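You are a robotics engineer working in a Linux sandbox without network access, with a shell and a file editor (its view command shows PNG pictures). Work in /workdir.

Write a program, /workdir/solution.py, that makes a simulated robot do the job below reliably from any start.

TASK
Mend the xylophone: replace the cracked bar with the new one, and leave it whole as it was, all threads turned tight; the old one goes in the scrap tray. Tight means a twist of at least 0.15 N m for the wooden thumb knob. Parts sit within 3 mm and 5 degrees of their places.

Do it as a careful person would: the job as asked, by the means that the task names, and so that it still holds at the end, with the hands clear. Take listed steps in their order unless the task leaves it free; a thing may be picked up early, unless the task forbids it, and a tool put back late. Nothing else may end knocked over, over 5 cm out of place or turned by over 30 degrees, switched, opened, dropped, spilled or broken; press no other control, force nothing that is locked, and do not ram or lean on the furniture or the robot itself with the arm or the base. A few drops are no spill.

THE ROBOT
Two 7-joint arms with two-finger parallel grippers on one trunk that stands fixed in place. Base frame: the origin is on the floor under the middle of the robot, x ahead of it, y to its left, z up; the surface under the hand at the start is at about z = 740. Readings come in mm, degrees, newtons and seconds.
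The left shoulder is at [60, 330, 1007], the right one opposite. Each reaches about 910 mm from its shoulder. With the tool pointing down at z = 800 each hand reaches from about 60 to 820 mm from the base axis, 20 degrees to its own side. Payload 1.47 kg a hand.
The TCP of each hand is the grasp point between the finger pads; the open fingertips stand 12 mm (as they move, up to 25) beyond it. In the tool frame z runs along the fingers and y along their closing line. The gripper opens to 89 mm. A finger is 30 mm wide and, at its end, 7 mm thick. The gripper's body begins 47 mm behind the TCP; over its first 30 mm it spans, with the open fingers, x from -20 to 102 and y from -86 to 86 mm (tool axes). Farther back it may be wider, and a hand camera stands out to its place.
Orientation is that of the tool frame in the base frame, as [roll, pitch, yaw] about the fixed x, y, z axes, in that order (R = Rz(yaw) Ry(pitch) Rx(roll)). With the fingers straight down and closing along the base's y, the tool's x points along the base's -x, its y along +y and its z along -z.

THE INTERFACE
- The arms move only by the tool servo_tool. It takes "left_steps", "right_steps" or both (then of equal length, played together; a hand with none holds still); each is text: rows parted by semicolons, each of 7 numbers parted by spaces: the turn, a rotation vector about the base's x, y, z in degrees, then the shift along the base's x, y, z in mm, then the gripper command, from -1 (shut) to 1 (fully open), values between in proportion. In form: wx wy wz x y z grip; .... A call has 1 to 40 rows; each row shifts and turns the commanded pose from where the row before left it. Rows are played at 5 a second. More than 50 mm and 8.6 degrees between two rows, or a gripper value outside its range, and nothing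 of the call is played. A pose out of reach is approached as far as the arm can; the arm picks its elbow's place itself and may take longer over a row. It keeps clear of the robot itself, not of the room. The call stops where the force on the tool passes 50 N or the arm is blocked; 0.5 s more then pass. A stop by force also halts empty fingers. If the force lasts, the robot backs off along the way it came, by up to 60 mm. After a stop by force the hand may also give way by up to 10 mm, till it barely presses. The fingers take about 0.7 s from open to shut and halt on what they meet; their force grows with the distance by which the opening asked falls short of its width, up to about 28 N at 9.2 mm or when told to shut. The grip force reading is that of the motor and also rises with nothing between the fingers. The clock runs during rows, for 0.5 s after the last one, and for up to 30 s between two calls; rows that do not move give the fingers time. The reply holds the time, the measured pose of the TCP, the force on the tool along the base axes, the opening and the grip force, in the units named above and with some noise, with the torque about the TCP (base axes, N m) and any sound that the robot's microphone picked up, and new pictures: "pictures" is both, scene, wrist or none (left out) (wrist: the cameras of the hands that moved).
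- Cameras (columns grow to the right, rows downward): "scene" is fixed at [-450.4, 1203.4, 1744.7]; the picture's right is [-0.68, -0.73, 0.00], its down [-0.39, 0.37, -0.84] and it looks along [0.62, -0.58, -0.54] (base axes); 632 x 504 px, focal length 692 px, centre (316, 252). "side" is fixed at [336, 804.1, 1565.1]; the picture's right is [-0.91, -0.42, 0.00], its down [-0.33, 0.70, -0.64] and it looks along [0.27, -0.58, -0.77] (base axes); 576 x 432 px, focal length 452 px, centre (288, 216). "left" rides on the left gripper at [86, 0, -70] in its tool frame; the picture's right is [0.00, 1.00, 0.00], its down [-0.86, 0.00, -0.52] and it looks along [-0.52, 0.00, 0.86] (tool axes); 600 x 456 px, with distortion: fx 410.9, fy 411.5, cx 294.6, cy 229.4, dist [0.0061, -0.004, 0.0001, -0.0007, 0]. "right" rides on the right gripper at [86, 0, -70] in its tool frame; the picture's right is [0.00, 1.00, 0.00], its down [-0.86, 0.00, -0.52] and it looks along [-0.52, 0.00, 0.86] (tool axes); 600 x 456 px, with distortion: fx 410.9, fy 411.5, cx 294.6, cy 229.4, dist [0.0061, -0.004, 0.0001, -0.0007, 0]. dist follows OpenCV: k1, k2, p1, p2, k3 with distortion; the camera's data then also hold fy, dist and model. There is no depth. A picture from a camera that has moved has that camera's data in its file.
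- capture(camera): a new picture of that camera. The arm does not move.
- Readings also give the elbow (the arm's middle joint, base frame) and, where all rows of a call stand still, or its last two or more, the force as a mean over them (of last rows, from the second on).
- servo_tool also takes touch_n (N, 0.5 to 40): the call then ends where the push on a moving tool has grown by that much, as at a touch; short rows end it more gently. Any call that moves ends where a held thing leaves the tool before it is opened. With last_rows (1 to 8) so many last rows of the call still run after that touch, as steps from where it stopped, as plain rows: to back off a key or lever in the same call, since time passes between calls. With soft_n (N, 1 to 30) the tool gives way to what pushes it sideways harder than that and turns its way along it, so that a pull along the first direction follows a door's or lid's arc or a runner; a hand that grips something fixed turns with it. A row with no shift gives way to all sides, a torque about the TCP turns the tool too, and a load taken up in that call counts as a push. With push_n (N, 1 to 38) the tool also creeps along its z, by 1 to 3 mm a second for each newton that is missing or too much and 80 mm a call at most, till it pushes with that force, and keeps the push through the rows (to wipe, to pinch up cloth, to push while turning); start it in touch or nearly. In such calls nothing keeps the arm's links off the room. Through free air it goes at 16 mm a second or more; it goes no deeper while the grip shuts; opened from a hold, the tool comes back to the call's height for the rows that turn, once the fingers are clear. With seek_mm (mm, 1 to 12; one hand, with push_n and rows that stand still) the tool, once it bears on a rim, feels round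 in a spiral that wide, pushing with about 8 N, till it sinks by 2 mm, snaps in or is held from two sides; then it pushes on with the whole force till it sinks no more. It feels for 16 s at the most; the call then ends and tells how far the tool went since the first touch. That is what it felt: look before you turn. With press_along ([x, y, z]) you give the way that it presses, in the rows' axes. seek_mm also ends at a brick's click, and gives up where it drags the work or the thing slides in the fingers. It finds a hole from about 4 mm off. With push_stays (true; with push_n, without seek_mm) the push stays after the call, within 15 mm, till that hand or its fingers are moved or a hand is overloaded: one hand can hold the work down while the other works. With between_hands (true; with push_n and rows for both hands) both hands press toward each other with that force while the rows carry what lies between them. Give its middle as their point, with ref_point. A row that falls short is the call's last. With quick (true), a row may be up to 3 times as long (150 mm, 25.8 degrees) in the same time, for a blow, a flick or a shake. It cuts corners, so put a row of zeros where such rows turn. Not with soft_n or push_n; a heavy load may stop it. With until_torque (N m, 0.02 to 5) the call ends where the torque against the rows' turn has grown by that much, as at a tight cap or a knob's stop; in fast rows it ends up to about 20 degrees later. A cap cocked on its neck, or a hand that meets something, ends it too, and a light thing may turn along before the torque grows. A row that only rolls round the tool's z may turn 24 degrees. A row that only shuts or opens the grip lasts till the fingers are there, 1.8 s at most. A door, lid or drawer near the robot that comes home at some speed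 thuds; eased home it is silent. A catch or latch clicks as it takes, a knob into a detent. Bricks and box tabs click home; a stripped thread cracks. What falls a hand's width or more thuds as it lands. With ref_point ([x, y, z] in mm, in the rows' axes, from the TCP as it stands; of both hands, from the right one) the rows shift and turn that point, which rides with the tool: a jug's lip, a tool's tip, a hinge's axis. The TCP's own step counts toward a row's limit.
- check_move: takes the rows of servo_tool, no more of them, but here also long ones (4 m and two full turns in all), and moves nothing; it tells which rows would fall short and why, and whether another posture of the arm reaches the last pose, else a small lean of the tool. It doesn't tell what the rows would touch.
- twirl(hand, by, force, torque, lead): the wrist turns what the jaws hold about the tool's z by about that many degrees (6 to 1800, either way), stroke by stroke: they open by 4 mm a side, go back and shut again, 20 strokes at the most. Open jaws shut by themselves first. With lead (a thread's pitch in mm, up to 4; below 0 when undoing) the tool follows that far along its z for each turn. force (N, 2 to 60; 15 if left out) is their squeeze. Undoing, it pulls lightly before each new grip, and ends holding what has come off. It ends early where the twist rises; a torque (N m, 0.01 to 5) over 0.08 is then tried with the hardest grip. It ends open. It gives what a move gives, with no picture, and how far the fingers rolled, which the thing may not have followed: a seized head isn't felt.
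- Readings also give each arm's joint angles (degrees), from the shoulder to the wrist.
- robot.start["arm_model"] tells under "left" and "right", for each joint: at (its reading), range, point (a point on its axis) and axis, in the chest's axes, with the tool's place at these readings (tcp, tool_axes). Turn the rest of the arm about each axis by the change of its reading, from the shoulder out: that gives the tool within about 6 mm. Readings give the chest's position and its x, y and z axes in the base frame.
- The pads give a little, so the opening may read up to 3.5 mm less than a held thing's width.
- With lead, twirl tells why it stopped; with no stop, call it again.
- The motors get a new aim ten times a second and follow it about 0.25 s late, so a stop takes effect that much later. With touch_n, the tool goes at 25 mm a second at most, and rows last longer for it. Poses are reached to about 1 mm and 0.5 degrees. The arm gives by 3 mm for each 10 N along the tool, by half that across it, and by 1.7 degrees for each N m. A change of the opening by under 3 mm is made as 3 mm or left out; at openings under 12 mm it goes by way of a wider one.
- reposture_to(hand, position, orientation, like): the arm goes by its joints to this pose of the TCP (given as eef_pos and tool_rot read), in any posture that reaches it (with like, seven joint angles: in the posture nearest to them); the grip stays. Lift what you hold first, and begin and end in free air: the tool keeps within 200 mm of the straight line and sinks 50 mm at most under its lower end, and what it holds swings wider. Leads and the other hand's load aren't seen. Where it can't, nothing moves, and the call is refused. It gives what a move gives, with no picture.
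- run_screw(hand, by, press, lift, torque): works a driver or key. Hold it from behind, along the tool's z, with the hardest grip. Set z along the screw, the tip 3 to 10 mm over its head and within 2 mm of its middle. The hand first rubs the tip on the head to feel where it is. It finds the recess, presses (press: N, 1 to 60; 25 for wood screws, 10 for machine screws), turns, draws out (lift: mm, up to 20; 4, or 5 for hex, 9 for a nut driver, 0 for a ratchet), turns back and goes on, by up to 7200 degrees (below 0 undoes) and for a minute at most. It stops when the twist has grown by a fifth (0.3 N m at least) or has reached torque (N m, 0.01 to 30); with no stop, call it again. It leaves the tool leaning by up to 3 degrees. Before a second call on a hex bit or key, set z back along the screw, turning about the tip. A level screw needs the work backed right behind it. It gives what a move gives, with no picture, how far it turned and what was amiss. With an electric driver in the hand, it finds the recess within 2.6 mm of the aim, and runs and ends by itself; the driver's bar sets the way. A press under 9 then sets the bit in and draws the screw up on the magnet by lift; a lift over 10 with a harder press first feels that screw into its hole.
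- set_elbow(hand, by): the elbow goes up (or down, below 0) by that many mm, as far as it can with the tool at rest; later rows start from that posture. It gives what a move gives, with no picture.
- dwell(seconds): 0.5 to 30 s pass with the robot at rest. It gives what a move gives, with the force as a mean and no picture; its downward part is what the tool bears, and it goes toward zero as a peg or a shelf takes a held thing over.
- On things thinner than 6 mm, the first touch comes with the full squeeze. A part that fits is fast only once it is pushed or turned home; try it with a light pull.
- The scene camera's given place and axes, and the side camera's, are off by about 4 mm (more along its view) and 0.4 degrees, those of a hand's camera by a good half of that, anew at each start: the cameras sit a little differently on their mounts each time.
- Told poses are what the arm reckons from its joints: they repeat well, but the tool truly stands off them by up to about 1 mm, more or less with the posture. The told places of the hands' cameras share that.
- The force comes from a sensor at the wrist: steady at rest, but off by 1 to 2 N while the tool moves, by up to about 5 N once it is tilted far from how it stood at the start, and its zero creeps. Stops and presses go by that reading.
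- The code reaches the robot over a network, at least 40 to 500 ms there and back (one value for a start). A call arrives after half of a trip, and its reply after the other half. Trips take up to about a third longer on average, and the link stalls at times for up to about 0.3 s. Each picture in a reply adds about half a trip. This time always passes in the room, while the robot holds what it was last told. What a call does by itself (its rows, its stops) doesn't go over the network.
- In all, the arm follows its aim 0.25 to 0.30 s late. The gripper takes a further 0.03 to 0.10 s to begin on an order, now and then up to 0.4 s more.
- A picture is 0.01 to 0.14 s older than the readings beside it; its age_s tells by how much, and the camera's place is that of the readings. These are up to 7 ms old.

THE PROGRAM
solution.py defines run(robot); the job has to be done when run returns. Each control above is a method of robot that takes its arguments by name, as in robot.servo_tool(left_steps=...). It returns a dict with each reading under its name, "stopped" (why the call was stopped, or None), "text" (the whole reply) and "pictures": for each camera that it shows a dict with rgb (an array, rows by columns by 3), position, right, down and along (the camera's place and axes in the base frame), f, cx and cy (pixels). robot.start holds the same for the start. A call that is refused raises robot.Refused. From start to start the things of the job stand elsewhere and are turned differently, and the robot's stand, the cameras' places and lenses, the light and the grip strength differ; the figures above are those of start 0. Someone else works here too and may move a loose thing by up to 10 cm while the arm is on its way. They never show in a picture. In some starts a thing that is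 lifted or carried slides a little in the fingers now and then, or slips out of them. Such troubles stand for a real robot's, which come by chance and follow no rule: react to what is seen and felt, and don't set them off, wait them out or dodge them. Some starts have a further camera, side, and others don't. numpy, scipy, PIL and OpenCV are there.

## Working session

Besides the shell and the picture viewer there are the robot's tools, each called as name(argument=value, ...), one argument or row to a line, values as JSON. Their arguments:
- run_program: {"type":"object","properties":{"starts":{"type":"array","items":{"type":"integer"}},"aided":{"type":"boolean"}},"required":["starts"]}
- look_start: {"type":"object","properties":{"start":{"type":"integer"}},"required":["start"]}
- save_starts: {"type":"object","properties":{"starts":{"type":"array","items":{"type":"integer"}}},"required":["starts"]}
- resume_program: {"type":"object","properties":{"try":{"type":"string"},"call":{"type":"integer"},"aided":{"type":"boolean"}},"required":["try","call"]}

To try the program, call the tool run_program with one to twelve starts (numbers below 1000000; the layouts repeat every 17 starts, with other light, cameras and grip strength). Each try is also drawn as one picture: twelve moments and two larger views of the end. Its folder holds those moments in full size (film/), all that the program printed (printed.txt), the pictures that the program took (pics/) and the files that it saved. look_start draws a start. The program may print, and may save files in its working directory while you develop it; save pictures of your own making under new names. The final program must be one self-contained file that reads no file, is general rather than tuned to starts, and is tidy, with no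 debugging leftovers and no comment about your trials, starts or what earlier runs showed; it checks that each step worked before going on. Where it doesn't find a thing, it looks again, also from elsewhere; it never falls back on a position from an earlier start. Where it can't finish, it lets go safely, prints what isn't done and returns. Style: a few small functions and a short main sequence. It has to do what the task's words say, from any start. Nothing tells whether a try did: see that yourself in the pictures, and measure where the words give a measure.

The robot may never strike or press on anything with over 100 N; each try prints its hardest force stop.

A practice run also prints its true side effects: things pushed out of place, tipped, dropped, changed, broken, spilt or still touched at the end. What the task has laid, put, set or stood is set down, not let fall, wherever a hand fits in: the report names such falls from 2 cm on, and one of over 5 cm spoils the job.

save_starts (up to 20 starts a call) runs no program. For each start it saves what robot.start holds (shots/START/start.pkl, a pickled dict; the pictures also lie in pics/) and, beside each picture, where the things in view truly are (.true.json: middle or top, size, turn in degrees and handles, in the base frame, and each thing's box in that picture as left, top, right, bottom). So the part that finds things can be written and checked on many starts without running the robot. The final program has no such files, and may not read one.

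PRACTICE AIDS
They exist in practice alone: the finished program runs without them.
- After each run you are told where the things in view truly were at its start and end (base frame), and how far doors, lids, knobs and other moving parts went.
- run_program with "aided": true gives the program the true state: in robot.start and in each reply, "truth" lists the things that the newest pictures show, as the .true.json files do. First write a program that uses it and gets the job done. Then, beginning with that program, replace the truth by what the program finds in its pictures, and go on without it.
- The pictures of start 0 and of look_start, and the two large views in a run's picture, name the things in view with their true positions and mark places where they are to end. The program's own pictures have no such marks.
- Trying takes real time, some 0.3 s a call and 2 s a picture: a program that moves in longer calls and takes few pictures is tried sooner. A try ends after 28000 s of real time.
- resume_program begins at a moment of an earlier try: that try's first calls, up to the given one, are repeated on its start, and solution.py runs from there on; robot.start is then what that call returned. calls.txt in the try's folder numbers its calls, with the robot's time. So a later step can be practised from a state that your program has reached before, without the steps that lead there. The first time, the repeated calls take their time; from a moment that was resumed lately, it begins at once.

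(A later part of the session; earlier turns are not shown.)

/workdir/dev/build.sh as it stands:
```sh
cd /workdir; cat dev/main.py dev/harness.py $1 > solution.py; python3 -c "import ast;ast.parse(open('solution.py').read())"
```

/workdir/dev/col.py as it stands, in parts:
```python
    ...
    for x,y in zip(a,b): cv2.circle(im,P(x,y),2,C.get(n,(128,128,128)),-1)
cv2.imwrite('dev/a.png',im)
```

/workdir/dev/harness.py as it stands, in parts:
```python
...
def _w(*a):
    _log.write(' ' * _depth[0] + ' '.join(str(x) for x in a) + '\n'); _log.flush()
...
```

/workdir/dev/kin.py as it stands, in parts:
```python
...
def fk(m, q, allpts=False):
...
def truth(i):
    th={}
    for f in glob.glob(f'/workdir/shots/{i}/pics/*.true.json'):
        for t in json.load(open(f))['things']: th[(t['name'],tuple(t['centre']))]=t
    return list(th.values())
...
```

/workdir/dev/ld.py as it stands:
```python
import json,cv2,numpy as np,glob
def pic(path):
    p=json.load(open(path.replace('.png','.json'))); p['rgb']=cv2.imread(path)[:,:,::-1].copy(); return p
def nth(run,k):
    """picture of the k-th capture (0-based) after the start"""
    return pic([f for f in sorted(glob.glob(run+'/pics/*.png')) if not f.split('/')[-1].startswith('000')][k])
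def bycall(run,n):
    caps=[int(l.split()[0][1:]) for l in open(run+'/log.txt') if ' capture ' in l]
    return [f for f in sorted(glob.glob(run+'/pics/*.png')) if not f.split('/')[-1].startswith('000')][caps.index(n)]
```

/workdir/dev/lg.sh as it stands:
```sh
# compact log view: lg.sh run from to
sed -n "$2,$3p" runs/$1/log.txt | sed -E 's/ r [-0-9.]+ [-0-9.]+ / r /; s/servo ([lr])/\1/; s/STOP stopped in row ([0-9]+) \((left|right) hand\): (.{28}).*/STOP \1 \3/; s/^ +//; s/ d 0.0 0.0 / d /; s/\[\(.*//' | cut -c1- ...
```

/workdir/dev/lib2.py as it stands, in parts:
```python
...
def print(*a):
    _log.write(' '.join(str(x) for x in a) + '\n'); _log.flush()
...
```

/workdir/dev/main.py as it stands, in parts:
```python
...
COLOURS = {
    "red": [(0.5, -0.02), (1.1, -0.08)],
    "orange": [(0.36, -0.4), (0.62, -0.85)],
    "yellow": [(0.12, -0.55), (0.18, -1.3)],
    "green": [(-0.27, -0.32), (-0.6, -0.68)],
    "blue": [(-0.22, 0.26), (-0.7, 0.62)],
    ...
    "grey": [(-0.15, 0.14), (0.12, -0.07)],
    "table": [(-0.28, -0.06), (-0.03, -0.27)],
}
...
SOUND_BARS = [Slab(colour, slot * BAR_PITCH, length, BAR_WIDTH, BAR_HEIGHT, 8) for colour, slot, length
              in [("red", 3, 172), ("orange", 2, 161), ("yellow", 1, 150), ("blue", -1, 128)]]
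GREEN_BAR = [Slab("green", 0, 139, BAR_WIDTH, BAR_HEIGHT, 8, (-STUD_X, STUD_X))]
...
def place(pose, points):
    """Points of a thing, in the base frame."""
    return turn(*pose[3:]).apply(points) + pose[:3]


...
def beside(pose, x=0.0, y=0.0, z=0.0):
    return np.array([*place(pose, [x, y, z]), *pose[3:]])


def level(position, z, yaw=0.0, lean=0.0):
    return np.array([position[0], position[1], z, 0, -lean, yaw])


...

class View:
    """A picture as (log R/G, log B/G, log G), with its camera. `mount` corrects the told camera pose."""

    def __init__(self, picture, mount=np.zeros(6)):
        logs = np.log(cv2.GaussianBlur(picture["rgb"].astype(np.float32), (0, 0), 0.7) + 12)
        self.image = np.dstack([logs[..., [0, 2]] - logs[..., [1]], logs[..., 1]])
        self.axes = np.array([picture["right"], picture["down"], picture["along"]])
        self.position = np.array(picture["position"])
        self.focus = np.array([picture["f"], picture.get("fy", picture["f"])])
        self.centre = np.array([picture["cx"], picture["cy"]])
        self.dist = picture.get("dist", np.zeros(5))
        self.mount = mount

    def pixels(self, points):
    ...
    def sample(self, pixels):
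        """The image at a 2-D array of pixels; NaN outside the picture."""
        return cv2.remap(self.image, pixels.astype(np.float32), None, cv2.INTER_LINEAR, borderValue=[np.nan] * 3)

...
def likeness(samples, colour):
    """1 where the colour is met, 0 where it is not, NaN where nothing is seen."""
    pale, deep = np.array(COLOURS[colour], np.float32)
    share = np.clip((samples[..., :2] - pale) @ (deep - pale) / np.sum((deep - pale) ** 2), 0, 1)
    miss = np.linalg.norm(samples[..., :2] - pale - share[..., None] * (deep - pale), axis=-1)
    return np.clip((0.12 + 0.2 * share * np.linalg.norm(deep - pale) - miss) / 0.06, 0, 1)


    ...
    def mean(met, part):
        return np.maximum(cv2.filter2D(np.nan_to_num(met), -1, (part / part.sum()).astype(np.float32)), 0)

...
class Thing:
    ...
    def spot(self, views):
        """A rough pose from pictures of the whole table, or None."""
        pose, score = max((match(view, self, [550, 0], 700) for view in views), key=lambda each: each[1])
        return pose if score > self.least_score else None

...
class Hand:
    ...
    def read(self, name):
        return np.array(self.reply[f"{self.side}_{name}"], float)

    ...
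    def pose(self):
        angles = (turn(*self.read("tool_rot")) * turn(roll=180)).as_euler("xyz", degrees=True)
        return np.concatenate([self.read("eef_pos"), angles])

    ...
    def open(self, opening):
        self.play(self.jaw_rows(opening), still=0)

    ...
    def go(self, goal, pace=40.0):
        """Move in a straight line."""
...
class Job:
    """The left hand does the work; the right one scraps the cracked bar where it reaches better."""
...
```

```bash
cd /workdir && python3 - <<'E'
import pickle,numpy as np
s=pickle.load(open('shots/10/start.pkl','rb'))
for h in ('left','right'):
    m=s['arm_model'][h]
    print(h,m['range']); print(np.round(m['point']).tolist()); print(np.round(m['axis'],2).tolist(), m['at'])
E
sed -n 84,86p runs/018_start10/calls.txt; cat dev/kin.py | head -60
cat > dev/e_reach.py <<'E'

def run(robot):
    job = Job(robot); h = job.left
    def st(tag): _w(tag, h.pose, h.read('joint angles'), h.read('elbow'), h.reply['stopped'], [l for l in h.reply['text'].split('\n') if not l.startswith(('left_', 'right_', 'chest', 'time'))])
    st('start')
    _w(robot.check_move(left_steps='0 0 0 12 -2 -10 -0.2')['text'][:900])
    h.jaws = -0.2
    h.go(level([697, 36], 837, h.pose[5])); st('go')
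    for by in (-40, -40, 80, 40, 40):
        try: h.reply = robot.set_elbow(hand='left', by=by); st('elbow %d' % by)
        except robot.Refused as e: _w('refused', e)
        h.go(level([697, 36], 837, h.pose[5])); st('go')
E
sh dev/build.sh dev/e_reach.py
```

```text
left [[-175.0, 175.0], [-116.0, 118.0], [-175.0, 175.0], [-3.0, 181.0], [-175.0, 175.0], [-95.0, 178.0], [-175.0, 175.0]]
[[60.0, 330.0, 0.0], [60.0, 330.0, 0.0], [78.0, 514.0, 227.0], [119.0, 487.0, 246.0], [373.0, 248.0, 287.0], [373.0, 248.0, 287.0], [422.0, 190.0, 190.0]]
[[0.0, 0.0, -1.0], [1.0, -0.1, 0.0], [-0.06, -0.63, -0.78], [0.63, 0.58, -0.52], [-0.64, 0.76, 0.07], [0.76, 0.64, 0.0], [-0.0, -0.0, 1.0]] [95.54, -39.13, -55.37, 119.81, -31.47, 85.8, -130.23]
right [[-175.0, 175.0], [-116.0, 118.0], [-175.0, 175.0], [-3.0, 181.0], [-175.0, 175.0], [-95.0, 178.0], [-175.0, 175.0]]
[[60.0, -330.0, 0.0], [60.0, -330.0, 0.0], [32.0, -374.0, 288.0], [77.0, -349.0, 297.0], [379.0, -170.0, 284.0], [379.0, -170.0, 284.0], [443.0, -130.0, 187.0]]
[[0.0, 0.0, 1.0], [-0.84, 0.54, 0.0], [-0.1, -0.15, 0.98], [-0.51, 0.86, 0.08], [0.82, 0.51, -0.25], [-0.53, 0.85, -0.0], [0.0, -0.0, -1.0]] [57.51, -10.36, -27.41, 114.01, -4.98, 75.21, -148.51]
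84 192.7 s servo_tool
85 193.9 s servo_tool
86 197.5 s servo_tool
import numpy as np, pickle, json, glob
from scipy.spatial.transform import Rotation as Rot
from scipy.optimize import least_squares
def fk(m, q, allpts=False):
    R=np.eye(3); t=np.zeros(3); pts=[]
    for a,p,q0,qi in zip(m['axis'],m['point'],m['at'],q):
        a=np.array(a)/np.linalg.norm(a); p=np.array(p)
        pts.append(R@p+t)
        Ri=Rot.from_rotvec(a*np.radians(qi-q0)).as_matrix()
        t=t+R@(p-Ri@p); R=R@Ri
    tcp=R@np.array(m['tcp'])+t+[0,0,1007]; A=R@np.array(m['tool_axes']).T
    return (tcp,A,np.array(pts)+[0,0,1007]) if allpts else (tcp,A)
def truth(i):
    th={}
    for f in glob.glob(f'/workdir/shots/{i}/pics/*.true.json'):
        for t in json.load(open(f))['things']: th[(t['name'],tuple(t['centre']))]=t
    return list(th.values())
if __name__=='__main__':
    s=pickle.load(open('shots/0/start.pkl','rb'))
    for h in ('left','right'):
        m=s['arm_model'][h]; P=np.array(m['point'])
        print(h,[np.linalg.norm(P[a]-P[b]).round(1) for a,b in ((0,3),(3,4),(4,6))], np.array(m['tcp'])-P[5])
        for j4 in (-3,0,5,10,15,20,25,30,40,50,60):
            q=list(m['at']); q[3]=j4; p=fk(m,q,True)[2]; print(j4,np.linalg.norm(p[4]-p[0]).round(1),end='; ')
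        print()
    print(fk(s['arm_model']['left'],[-107.1, -67.8, 97.9, 102.4, 69.5, 77.8, 153.3]))
    for i in range(17):
        T=truth(i); x=[t for t in T if 'xylo' in t['name']][0]; nb=[t for t in T if 'new' in t['name']][0]
        a=np.radians(x['yaw']+90); u=np.array([np.cos(a),np.sin(a)]); v=np.array([-u[1],u[0]]); c=np.array(x['centre'][:2])
        g=c-54*v
        d=lambda p:(int(np.linalg.norm(p-[60,330])),int(np.linalg.norm(p-[60,-330])))
        print(i,'near',d(g-40.3*u),'far',d(g+40.3*u),'bar',d(g),'new',d(np.array(nb['centre'][:2])),'scrap~',d(c+[-10,-303]))
        s=pickle.load(open(f'shots/{i}/start.pkl','rb')); print('      ',s['left_joint angles'],s['right_joint angles'])
```

resume_program(
  try="runs/018_start10",
  call=85,
)

```text
start 10: the program ran to its end; ended at 206 s after 12 calls; force stops 0; side effects: none; picture: runs/019_start10/film.png
truly, at the start (base frame, mm): toy xylophone middle [676.0, 78.0, 765.0], turned -90.0 degrees; red bar middle [676.0, 186.0, 776.0], turned -90.0 degrees; orange bar middle [676.0, 132.0, 776.0], turned -90.0 degrees; yellow bar middle [676.0, 78.0, 776.0], turned -90.0 degrees; new bar middle [679.0, 379.0, 758.0], turned -87.0 degrees; blue bar middle [676.0, -30.0, 776.0], turned -90.0 degrees; wooden thumb knob middle [626.0, 186.0, 790.0], turned -90.0 degrees; wooden thumb knob middle [726.0, 186.0, 790.0], turned -90.0 degrees; wooden thumb knob middle [629.0, 132.0, 790.0], turned -90.0 degrees; wooden thumb knob middle [723.0, 132.0, 790.0], turned -90.0 degrees; wooden thumb knob middle [632.0, 78.0, 790.0], turned -90.0 degrees; wooden thumb knob middle [719.0, 78.0, 790.0], turned -90.0 degrees; wooden thumb knob middle [636.0, 24.0, 790.0], turned -90.0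 degrees; wooden thumb knob middle [716.0, 24.0, 790.0], turned -90.0 degrees; wooden thumb knob middle [639.0, -30.0, 790.0], turned -90.0 degrees; wooden thumb knob middle [713.0, -30.0, 790.0], turned -90.0 degrees
truly, at the end (base frame, mm): toy xylophone middle [656.0, 89.0, 765.0], turned -90.0 degrees; red bar middle [655.0, 197.0, 776.0], turned -90.0 degrees; orange bar middle [655.0, 143.0, 776.0], turned -90.0 degrees; yellow bar middle [656.0, 89.0, 776.0], turned -90.0 degrees; new bar middle [679.0, 379.0, 758.0], turned -87.0 degrees; blue bar middle [656.0, -19.0, 776.0], turned -90.0 degrees; wooden thumb knob middle [606.0, 197.0, 790.0], turned -90.0 degrees; wooden thumb knob middle [705.0, 197.0, 790.0], turned -90.0 degrees; wooden thumb knob middle [609.0, 143.0, 790.0], turned -90.0 degrees; wooden thumb knob middle [702.0, 143.0, 790.0], turned -90.0 degrees; wooden thumb knob middle [612.0, 89.0, 790.0], turned -90.0 degrees; wooden thumb knob middle [699.0, 89.0, 790.0], turned -90.0 degrees; wooden thumb knob middle [526.0, 3.0, 748.0], turned 53.0 degrees; wooden thumb knob middle [696.0, 35.0, 790.0], turned -90.0 degrees; wooden thumb knob middle [618.0, -19.0, 790.0], turned -90.0 degrees; wooden thumb knob middle [693.0, -19.0, 790.0], turned -90.0 degrees
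```

```bash
cd /workdir && cat $(ls -d runs/019*)/log.txt | cut -c1-700
```

```text
start [ 686.5   38.9  848.3    0.5   -0.1 -147.6] [175.1 -80.7 -90.8  53.2 -81.9  94.5 -99. ] [ 353.1  301.8 1054. ] None ['left hand out of reach, approached as far as the arm can: row 2 (row 2: joint 1 at its end (1 is at the shoulder); short by 2.0 mm and 7.0 degrees)', "left joints allow a turn about the tool's z of: [70.0, -270.0]"]
left hand would fall short: row 1 (row 1: joint 1 at its end (1 is at the shoulder); short by 14.0 mm and 0.0 degrees; another posture of the arm reaches the last pose)
go [ 688.3   40.1  845.9    0.5   -0.1 -147.5] [175.3 -80.9 -90.9  52.6 -82.   94.4 -99.3] [ 352.9  300.9 1053. ] None ['left hand out of reach, approached as far as the arm can: row 1 (row 1: joint 1 at its end (1 is at the shoulder); short by 14.0 mm and 1.0 degrees)', "left joints allow a turn about the tool's z of: [70.0, -270.0]"]
elbow -40 [ 688.2   39.9  846.1    0.5   -0.1 -147.5] [175.3 -80.8 -90.9  52.6 -82.   94.4 -99.3] [ 352.9  300.9 1053. ] None ['left hand out of reach, approached as far as the arm can: row 1']
go [ 688.2   40.1  844.8    0.5    0.  -147.5] [175.3 -80.9 -91.   52.7 -82.1  94.3 -99.3] [ 353.   300.8 1051.9] None ['left hand out of reach, approached as far as the arm can: row 1 (row 1: joint 1 at its end (1 is at the shoulder); short by 12.0 mm and 1.0 degrees)', "left joints allow a turn about the tool's z of: [70.0, -270.0]"]
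elbow -40 [ 688.2   40.   844.8    0.5   -0.1 -147.5] [175.4 -82.8 -87.1  52.6 -85.8  96.2 -99.2] [ 353.8  300.9 1045.9] None ['left hand out of reach, approached as far as the arm can: row 1']
go [ 689.8   40.4  844.3    0.5   -0.1 -147.5] [175.6 -82.9 -87.3  52.  -85.9  96.1 -99.5] [ 354.   300.  1045.9] None ['left hand out of reach, approached as far as the arm can: row 1 (row 1: joint 1 at its end (1 is at the shoulder); short by 11.0 mm and 1.0 degrees)', "left joints allow a turn about the tool's z of: [70.0, -270.0]"]
elbow 80 [ 689.8   40.5  844.5    0.5    0.  -147.5] [175.4 -81.  -91.   52.3 -82.1  94.1 -99.5] [ 352.9  301.  1052.2] None ['left hand out of reach, approached as far as the arm can: row 1']
go [ 689.5   40.3  842.9    0.5   -0.1 -147.5] [175.5 -81.1 -91.1  52.3 -82.2  94.1 -99.6] [ 353.1  300.  1051.1] None ['left hand out of reach, approached as far as the arm can: row 1 (row 1: joint 1 at its end (1 is at the shoulder); short by 10.0 mm and 1.0 degrees)', "left joints allow a turn about the tool's z of: [70.0, -270.0]"]
elbow 40 [ 689.6   40.5  843.1    0.5    0.  -147.5] [175.5 -79.5 -94.2  52.5 -79.   92.6 -99.7] [ 352.   301.  1055.8] None ['left hand out of reach, approached as far as the arm can: row 1']
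go [ 689.7   39.7  842.1    0.5    0.4 -147.1] [175.4 -80.8 -91.8  52.7 -81.9  93.6 -98.8] [ 353.1  301.  1052.1] None ['left hand out of reach, approached as far as the arm can: row 1 (row 1: joint 1 at its end (1 is at the shoulder); short by 10.0 mm and 1.0 degrees)', "left joints allow a turn about the tool's z of: [70.0, -270.0]"]
elbow 40 [ 690.3   40.9  842.3    0.5    0.4 -147.1] [175.4 -79.6 -94.3  52.7 -79.4  92.4 -99.1] [ 352.1  301.1 1056. ] None ['left hand out of reach, approached as far as the arm can: row 1']
go [ 690.7   40.9  841.1    0.5    0.3 -147.1] [175.5 -79.7 -94.3  52.5 -79.5  92.4 -99.2] [ 352.1  300.  1056.2] None ['left hand out of reach, approached as far as the arm can: row 1 (row 1: joint 1 at its end (1 is at the shoulder); short by 9.0 mm and 1.0 degrees)', "left joints allow a turn about the tool's z of: [70.0, -270.0]"]
```

```bash
cd /workdir && python3 - <<'E'
import sys; sys.path.insert(0,'dev')
from kin import *
np.set_printoptions(precision=0,suppress=True,linewidth=200)
for i in range(17):
    s=pickle.load(open(f'shots/{i}/start.pkl','rb')); print(i,np.array(s['left_eef_pos']),np.array(s['left_joint angles']),np.array(s['right_eef_pos']),np.array(s['right_joint angles']))
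for h,sg in (('left',1),('right',-1)):
    m=s['arm_model'][h]
    for p in ([350,sg*420,1050],[400,sg*330,1050],[640,sg*100,850],[690,sg*30,810]):
        def f(v):
            t,A=fk(m,[v[0],v[1],0,v[2],0,v[3],v[4]]); return np.concatenate([t-p,100*(A-np.diag([1,-1,-1])).ravel()])
        r=least_squares(f,[0,20,90,70,0]); print(h,p,r.x,round(r.cost,1))
E
```

```text
0 [ 416.  443. 1077.] [-52. -24.  28. 119.  11.  82. 152.] [496.   8. 996.] [  23.   15.   18.   94.   -5.   72. -139.]
1 [432. 167. 995.] [  51.  -15.  -25.  126.   -6.   67. -151.] [ 421. -192. 1038.] [  66.  -24.  -38.  123.  -14.   76. -146.]
2 [ 438.  150. 1007.] [  48.  -12.  -21.  122.   -4.   69. -151.] [ 410. -216. 1091.] [  90.  -40.  -49.  116.  -29.   93. -133.]
3 [ 418.  199. 1078.] [  72.  -27.  -41.  117.  -17.   84. -144.] [ 448. -113.  990.] [  34.   -6.   -4.  119.   -0.   66. -151.]
4 [476. 229. 998.] [ 103.  -45.  -69.  118.  -41.   83. -133.] [ 380.  -94. 1089.] [  50.  -16.  -11.  113.   -3.   83. -141.]
5 [ 454.  281. 1002.] [  87.  -44.  -62.  124.  -38.   82. -140.] [ 440. -143. 1039.] [  65.  -13.  -35.  116.   -8.   75. -147.]
6 [ 404.  226. 1086.] [  70.  -32.  -39.  119.  -20.   87. -143.] [ 443. -136. 1063.] [  65.  -12.  -34.  112.   -7.   78. -147.]
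7 [ 406.  222. 1058.] [  59.  -28.  -33.  124.  -15.   81. -148.] [ 414. -205. 1044.] [  65.  -26.  -37.  124.  -16.   78. -146.]
8 [ 516.  392. 1043.] [  93.  -47.  -72.  105.  -44.   92. -154.] [ 386.  -63. 1074.] [  36.  -11.    3.  111.    1.   80. -141.]
9 [ 356.  165. 1093.] [  60.  -30.  -22.  122.  -11.   86. -139.] [ 434. -160. 1014.] [  66.  -16.  -38.  122.  -10.   71. -147.]
10 [ 422.  191. 1047.] [  96.  -39.  -55.  120.  -32.   86. -130.] [ 444. -130. 1044.] [  58.  -10.  -27.  114.   -5.   75. -148.]
11 [ 391.  248. 1082.] [  62.  -35.  -34.  123.  -19.   87. -147.] [ 422. -189. 1080.] [  94.  -36.  -53.  114.  -28.   89. -133.]
12 [ 402.  230. 1092.] [  88.  -43.  -47.  117.  -30.   94. -133.] [ 387.  -59. 1050.] [  35.  -11.    4.  114.    1.   76. -141.]
13 [ 465.  263. 1019.] [  73.  -24.  -54.  121.  -21.   75. -153.] [ 453.  -97. 1009.] [  26.   -4.    4.  114.    0.   69. -150.]
14 [ 424.  186. 1044.] [  72.  -24.  -42.  121.  -16.   78. -144.] [ 380.  -97. 1076.] [  46.  -16.   -9.  116.   -2.   80. -142.]
15 [ 417.  200. 1073.] [  72.  -27.  -41.  118.  -17.   83. -144.] [ 429. -173. 1022.] [  66.  -19.  -38.  123.  -12.   73. -146.]
16 [ 456.  277. 1000.] [  88.  -43.  -63.  124.  -38.   81. -140.] [ 434. -160.  997.] [  67.  -16.  -38.  125.  -11.   68. -147.]
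left [350, 420, 1050] [-17. -35. 134.  80. -17.] 0.0
left [400, 330, 1050] [  0. -27. 129.  78.  -0.] 0.0
left [640, 100, 850] [22. 36. 85. 58. 22.] 0.0
left [690, 30, 810] [25. 58. 55. 67. 25.] 0.0
right [350, -420, 1050] [-17. -35. 134.  80. -17.] 0.0
right [400, -330, 1050] [  0. -27. 129.  78.   0.] 0.0
right [640, -100, 850] [22. 36. 85. 58. 22.] 0.0
right [690, -30, 810] [25. 58. 55. 67. 25.] 0.0
```

```bash
cd /workdir && n=$(grep -n "> scrap_old_bar" runs/018_start3/log.txt | cut -d: -f1); sh dev/lg.sh 018_start3 $((n+14)) $((n+36)) 135;  echo =====; n=$(grep -n "> scrap_old_bar" runs/018_start4/log.txt | cut -d: -f1); sh dev/lg.sh 018_start4 $((n+8)) $((n+48)) 135
```

```text
< find  = [ 614.4 -185.6 754.3 -0. -0. 6.7]
< least_lean (left, ([629.1 63.4 776. -0. 0. -7.2], [ 593.6 -162.9 750. 0. -0. 6.7])) = 8
< least_lean (right, ([629.1 63.4 776. -0. 0. -7.2], [ 614.4 -185.6 750. 0. -0. 6.7])) = 0
#107 290.7 l 17 d -192.8 606.7 41.4 0.0 | p 349.8 419.8 1000.0 r 5.9 J7 35.2 F -0.1 0.7 -0.1 T -0.02 op 88.3 
> calibrate (right, xylophone) 
> find (right, xylophone, 120) 
#108 296.8 r 26 d 279.2 483.7 -102.9 -187.3 | p 630.2 62.3 896.8 r -7.0 J7 36.9 F 0.0 0.0 0.4 T -0.01 op 88.7 
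#109 capture right 
< match (pic109, xylophone) = ([625.6 66.9 776. 0. 0. -8. ], 0.15)
#110 capture scene 
< match (pic110, xylophone) = ([623.5 64.3 776. 0. 0. -8. ], 0.62)
#111 299.9 r 2 d -6.7 2.0 -0.8 -1.0 | p 623.3 63.9 896.1 r -8.1 J7 38.1 F 0.1 -0.1 -0.4 T -0.01 op 88.7 
#112 capture right 
< match (pic112, xylophone) = ([623.5 64.3 776. 0. 0. -8. ], 0.13)
#113 capture side 
< match (pic113, xylophone) = ([623.5 64.3 776. 0. 0. -8. ], 0.72)
#114 302.9 r 2 d 0.2 0.4 -0.1 0.1 | p 623.5 65.0 896.1 r -8.1 J7 38.2 F 0.2 0.1 -0.2 T -0.01 op 88.7 
#115 capture right 
< match (pic115, xylophone) = ([623.5 64.3 776. 0. 0. -8. ], 0.13)
#116 304.9 r 1 d 0.0 0.0 | p 623.5 64.9 896.2 r -8.1 J7 38.2 F 0.2 0.0 -0.3 T -0.01 op 88.7 
#117 306.6 r 8 d 163.8 0.0 | p 622.9 64.5 979.8 r -8.1 J7 40.6 F 0.0 0.1 0.3 T -0.01 op 88.7 
#118 309.0 r 7 d -155.1 163.7 79.7 8.1 | p 466.9 228.7 1060.6 r 0.0 J7 57.4 F -0.4 0.0 -0.2 T -0.01 op 88.7 
#119 capture right 
=====
#103 264.6 l 1 d 0.0 0.0 | p 569.6 58.5 876.0 r 0.2 J7 61.9 F -0.1 0.1 0.3 T 0.0 op 88.8 
> find (left, scrap tray, 220) {'lean': 20}
#104 266.5 l 9 d -82.7 -277.0 82.7 17.8 | p 525.5 -89.6 921.1 r 9.7 J7 88.7 F -0.1 0.0 0.2 T 0.0 op 88.8 
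#105 capture left 
< match (pic105, scrap tray) = ([ 550.1 -192.5 752. 0. 0. 18. ], 0.55)
< fit ((pic105), (grey)) = ([ 558.5 -189.2 753.9 -0. 0. 15.8], [-1.1 -0.3 -5.7 0.3 -0. -0. ], 35.25)
< find  = [ 558.5 -189.2 753.9 -0. 0. 15.8]
< least_lean (left, ([570.6 58.6 776.1 0. 0. 0.2], [ 534.3 -170. 750. 0. -0. 15.8])) = 0
< least_lean (right, ([570.6 58.6 776.1 0. 0. 0.2], [ 558.5 -189.2 750. 0. -0. 15.8])) = 0
< least_lean (left, ([570.6 58.6 776.1 0. 0. 0.2], [ 534.3 -170. 750. 0. -0. 15.8])) = 0
> find (left, cracked bar) {'lean': 0}
#106 268.9 l 6 d 45.1 148.2 -45.0 -9.4 | p 570.2 59.1 875.8 r 0.3 J7 66.3 F -0.1 -0.2 0.1 T 0.0 op 88.8 
#107 capture left 
< match (pic107, cracked bar) = ([555.1 58.6 765. 0. 0. 0. ], 0.74)
< fit ((pic107), (green)) = ([570.8 58.3 780.5 0. -3.2 0.1], [-1.1 -0.3 -5.7 0.3 -0. -0. ], 44.67)
< find  = [570.8 58.3 780.5 0. -3.2 0.1]
> on_studs (_, [570.8 58.3 780.5 0. -3.2 0.1]) 
< on_studs  = True
> grip_bar (left, [570.6 58.6 776.1 0. 0. 0.2], 0) 
#108 270.8 l 1 d 0.0 0.0 | p 570.2 58.6 876.0 r 0.4 J7 66.4 F -0.2 -0.2 0.1 T 0.0 op 40.4 
#109 272.1 l 3 d 0.4 -0.0 -46.4 -0.2 | p 570.7 58.3 829.3 r 0.4 J7 67.0 F -0.2 0.0 0.4 T 0.01 op 40.4 
#110 275.6 l 14 d -32.7 0.0 | p 571.0 58.1 797.3 r 0.4 J7 67.4 F 0.1 0.1 0.5 T 0.01 op 40.4 
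#111 277.0 l 1 d 0.0 0.0 | p 570.9 58.3 797.2 r 0.1 J7 67.2 F -0.4 0.4 0.8 T -0.02 op 34.1 
< grip_bar  = True
> lift_bar (left, [570.6 58.6 776.1 0. 0. 0.2]) 
#112 280.7 l 15 d 35.9 0.0 | p 571.3 57.9 833.1 r 0.1 J7 66.5 F -0.1 -0.1 -0.2 T -0.01 op 34.1 
< lift_bar  = True
> lay_bar (left, [ 534.7 -170.2 771.1 -0.1 0.4 15.7]) 
#113 282.6 l 11 d -36.6 -228.1 0.0 15.6 | p 549.4 -74.4 832.6 r 9.0 J7 81.0 F -0.3 0.0 0.0 T 0.0 op 34.1 
#114 289.0 l 28 d -69.5 0.0 | p 549.4 -74.9 767.1 r 9.0 J7 81.7 F -0.2 0.1 0.7 T 0.0 op 34.1 STOP 28 the force on the tool change
< lay_bar  = None
#115 290.1 l 1 d 0.0 0.0 | p 549.8 -74.2 767.4 r 9.0 J7 81.7 F -0.4 0.0 0.3 T -0.01 op 40.4 
#116 291.7 l 5 d 92.6 0.0 | p 550.0 -73.2 849.7 r 9.5 J7 81.3 F -0.3 -0.1 0.3 T -0.01 op 40.4 
< least_lean (left, ([ 534.3 -170. 750. 0. -0. 15.8], [ 534.3 -170. 750. 0. -0. 15.8])) = 0
> find (left, cracked bar) {'lean': 0}
#117 292.8 l 2 d 10.3 0.0 | p 550.3 -72.2 859.8 r 9.5 J7 81.0 F -0.1 -0.3 0.3 T -0.01 op 40.4 
#118 293.7 l 4 d -16.0 -97.8 -9.8 6.3 | p 550.5 -72.1 859.9 r 9.5 J7 81.0 F 0.0 -0.3 0.3 T -0.01 op 40.4 
#119 capture left 
< match (pic119, cracked bar) = ([549.9 -74.8 765. 0. 0. 6. ], 0.75)
< fit ((pic119), (green)) = ([548.8 -75.3 746.4 -0. -0.6 9.3], [-1.1 -0.3 -5.7 0.3 -0. -0. ], 70.83)
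#120 295.5 l 2 d -1.7 -3.2 -13.5 -0.2 | p 550.4 -73.5 847.0 r 9.5 J7 81.8 F -0.1 -0.1 0.3 T 0.0 op 40.4 
```

```bash
cd /workdir && cat > dev/t12.py <<'E'
import sys; sys.path.insert(0,'dev')
from main import *
from ld import *
np.set_printoptions(precision=2,suppress=True,linewidth=150)
run='runs/018_start3'; P=pic(bycall(run,109)); v=View(P); pose=np.array([629.1,63.4,776,0,0,-7.2])
ims=[P['rgb'][:,:,::-1]]
for s in SOUND_BARS+GREEN_BAR:
    pts=place(pose,[[x,s.y+y,6] for x in range(-25,26,5) for y in (-8,0,8)])[None]
    print(s.colour,np.nanmedian(v.sample(v.pixels(pts)),axis=(0,1)),COLOURS[s.colour])
m=np.dstack([likeness(v.image,'blue'),likeness(v.image,'yellow'),likeness(v.image,'orange')]); ims.append((m*255).astype(np.uint8))
cv2.imwrite('dev/a.jpg',np.hstack(ims))
E
python3 dev/t12.py 2>/dev/null
```

```text
red [nan nan nan] [(0.5, -0.02), (1.1, -0.08)]
orange [ 0.61 -0.61  4.82] [(0.36, -0.4), (0.62, -0.85)]
yellow [ 0.31 -0.82  5.12] [(0.12, -0.55), (0.18, -1.3)]
blue [-0.28  0.35  4.56] [(-0.22, 0.26), (-0.7, 0.62)]
green [-0.2  -0.49  5.  ] [(-0.27, -0.32), (-0.6, -0.68)]
```

View /workdir/dev/a.jpg

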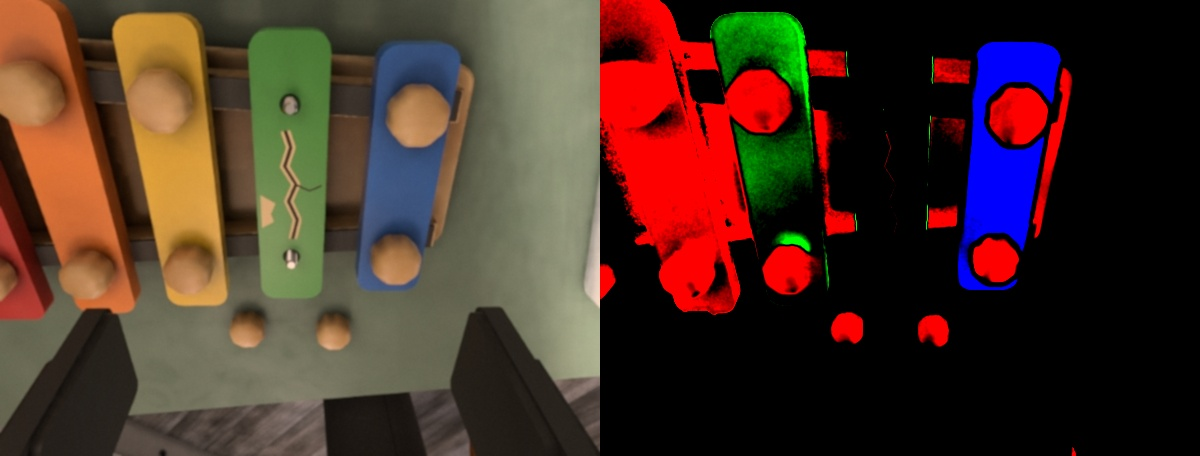

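```bash
cd /workdir && python3 - <<'E'
s=open('dev/main.py').read()
s=s.replace('''        self.image = np.dstack([logs[..., [0, 2]] - logs[..., [1]], logs[..., 1]])
''','''        hues = logs[..., [0, 2]] - logs[..., [1]]
        self.image = np.dstack([hues - colour_cast(hues), logs[..., 1]])
''')
s=s.replace('''class View:
''','''def colour_cast(hues):
    """How far the camera and the light shift all hues, judged by the pale green of the table."""
    red, blue = hues[..., 0], hues[..., 1]
    table = hues[(np.abs(red + blue + 0.28) < 0.12) & (np.abs(red - blue) < 0.35)]
    return np.median(table, axis=0) - np.float32(COLOURS["table"][0]) if len(table) > red.size / 20 else 0


class View:
''')
s=s.replace('"table": [(-0.28, -0.06), (-0.03, -0.27)]','"table": [(-0.14, -0.12), (-0.2, -0.18)]')
open('dev/main.py','w').write(s)
E
cat > dev/t13.py <<'E'
import sys,ast,re,pickle; sys.path.insert(0,'dev')
from main import *
import main
from ld import *
from kin import truth
np.set_printoptions(precision=2,suppress=True,linewidth=150)
data=[]
def items():
    for i in range(17):
        s=pickle.load(open(f'shots/{i}/start.pkl','rb')); T=truth(i)
        x=[t for t in T if 'xylo' in t['name']][0]; nb=[t for t in T if 'new' in t['name']][0]
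        for c,p in s['pictures'].items():
            if c in('left','right'): yield p,x['centre'],x['yaw'],(nb['centre'],nb['yaw']),[]
    for run in sorted(glob.glob('runs/018_*')):
        files=[f for f in sorted(glob.glob(run+'/pics/*.png')) if not f.split('/')[-1].startswith('000')]
        for f,l in list(zip(files,[l for l in open(run+'/log.txt') if ' capture ' in l]))[::2]:
            if '[(' not in l or not ('left' in l or 'right' in l): continue
            T=ast.literal_eval(l[l.index('[('):]); x=[t for t in T if t[0].startswith('toy')]; nb=[t for t in T if t[0].startswith('new')]
            if x: yield pic(f),x[0][1],x[0][2],(nb[0][1],nb[0][2]) if nb else None,[t[1] for t in T if t[0].startswith('wood') and t[1][2]<750]
for p,c,yaw,nb,kn in items():
    v=View(p); logs=np.log(cv2.GaussianBlur(p["rgb"].astype(np.float32),(0,0),.7)+12); cast=colour_cast(logs[...,[0,2]]-logs[...,[1]])+np.zeros(2)
    pose=beside(np.array([c[0],c[1],776,0,0,yaw+90.]),y=-54)
    S=[(s.colour,place(pose,[[x,s.y+y,6] for x in range(-15,16,5) for y in (-6,0,6)])) for s in SOUND_BARS]
    if nb: S.append(('green',place(np.array([*nb[0],0,0,nb[1]+90.]),[[x,y,6] for x in range(-25,26,5) for y in (-6,0,6)])))
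    S+=[('wood',np.array([[k[0]+x,k[1]+y,756] for x in (-4,0,4) for y in (-4,0,4)])) for k in kn]
    for name,pts in S:
        a=v.sample(v.pixels(pts[None]))[0]
        if np.isfinite(a).all() and a[:,:2].std(0).max()<.06: data.append((name,*np.median(a,0),*cast))
pickle.dump(data,open('dev/cols.pkl','wb'))
im=np.full((700,1400,3),255,np.uint8); C=dict(red=(0,0,220),orange=(0,130,255),yellow=(0,200,200),blue=(220,0,0),green=(0,160,0),wood=(60,60,100))
for k in (0,1):
    f=lambda q:(int(k*700+320+q[0]*270),int(240-q[1]*270))
    for n,r,b,g,cr,cb in data:
        if g>3.9: cv2.circle(im,f((r+cr*(1-k),b+cb*(1-k))),1,C[n],-1)
    for n,(a,b) in COLOURS.items(): cv2.line(im,f(a),f(b),(0,0,0),1)
    for t in np.arange(-1.5,1.5,.5): cv2.putText(im,str(t),f((t,0.8)),0,.35,(0,0,0)); cv2.putText(im,str(t),f((-1.1,t)),0,.35,(0,0,0))
cv2.imwrite('dev/a.png',im); print(len(data)); A=np.array([d[4:] for d in data]); print(A.min(0),A.max(0),(A==0).all(1).mean())
E
python3 dev/t13.py 2>&1 | tail -3
```

```text
688
[-0.07 -0.09] [0.13 0.05] 0.0
```

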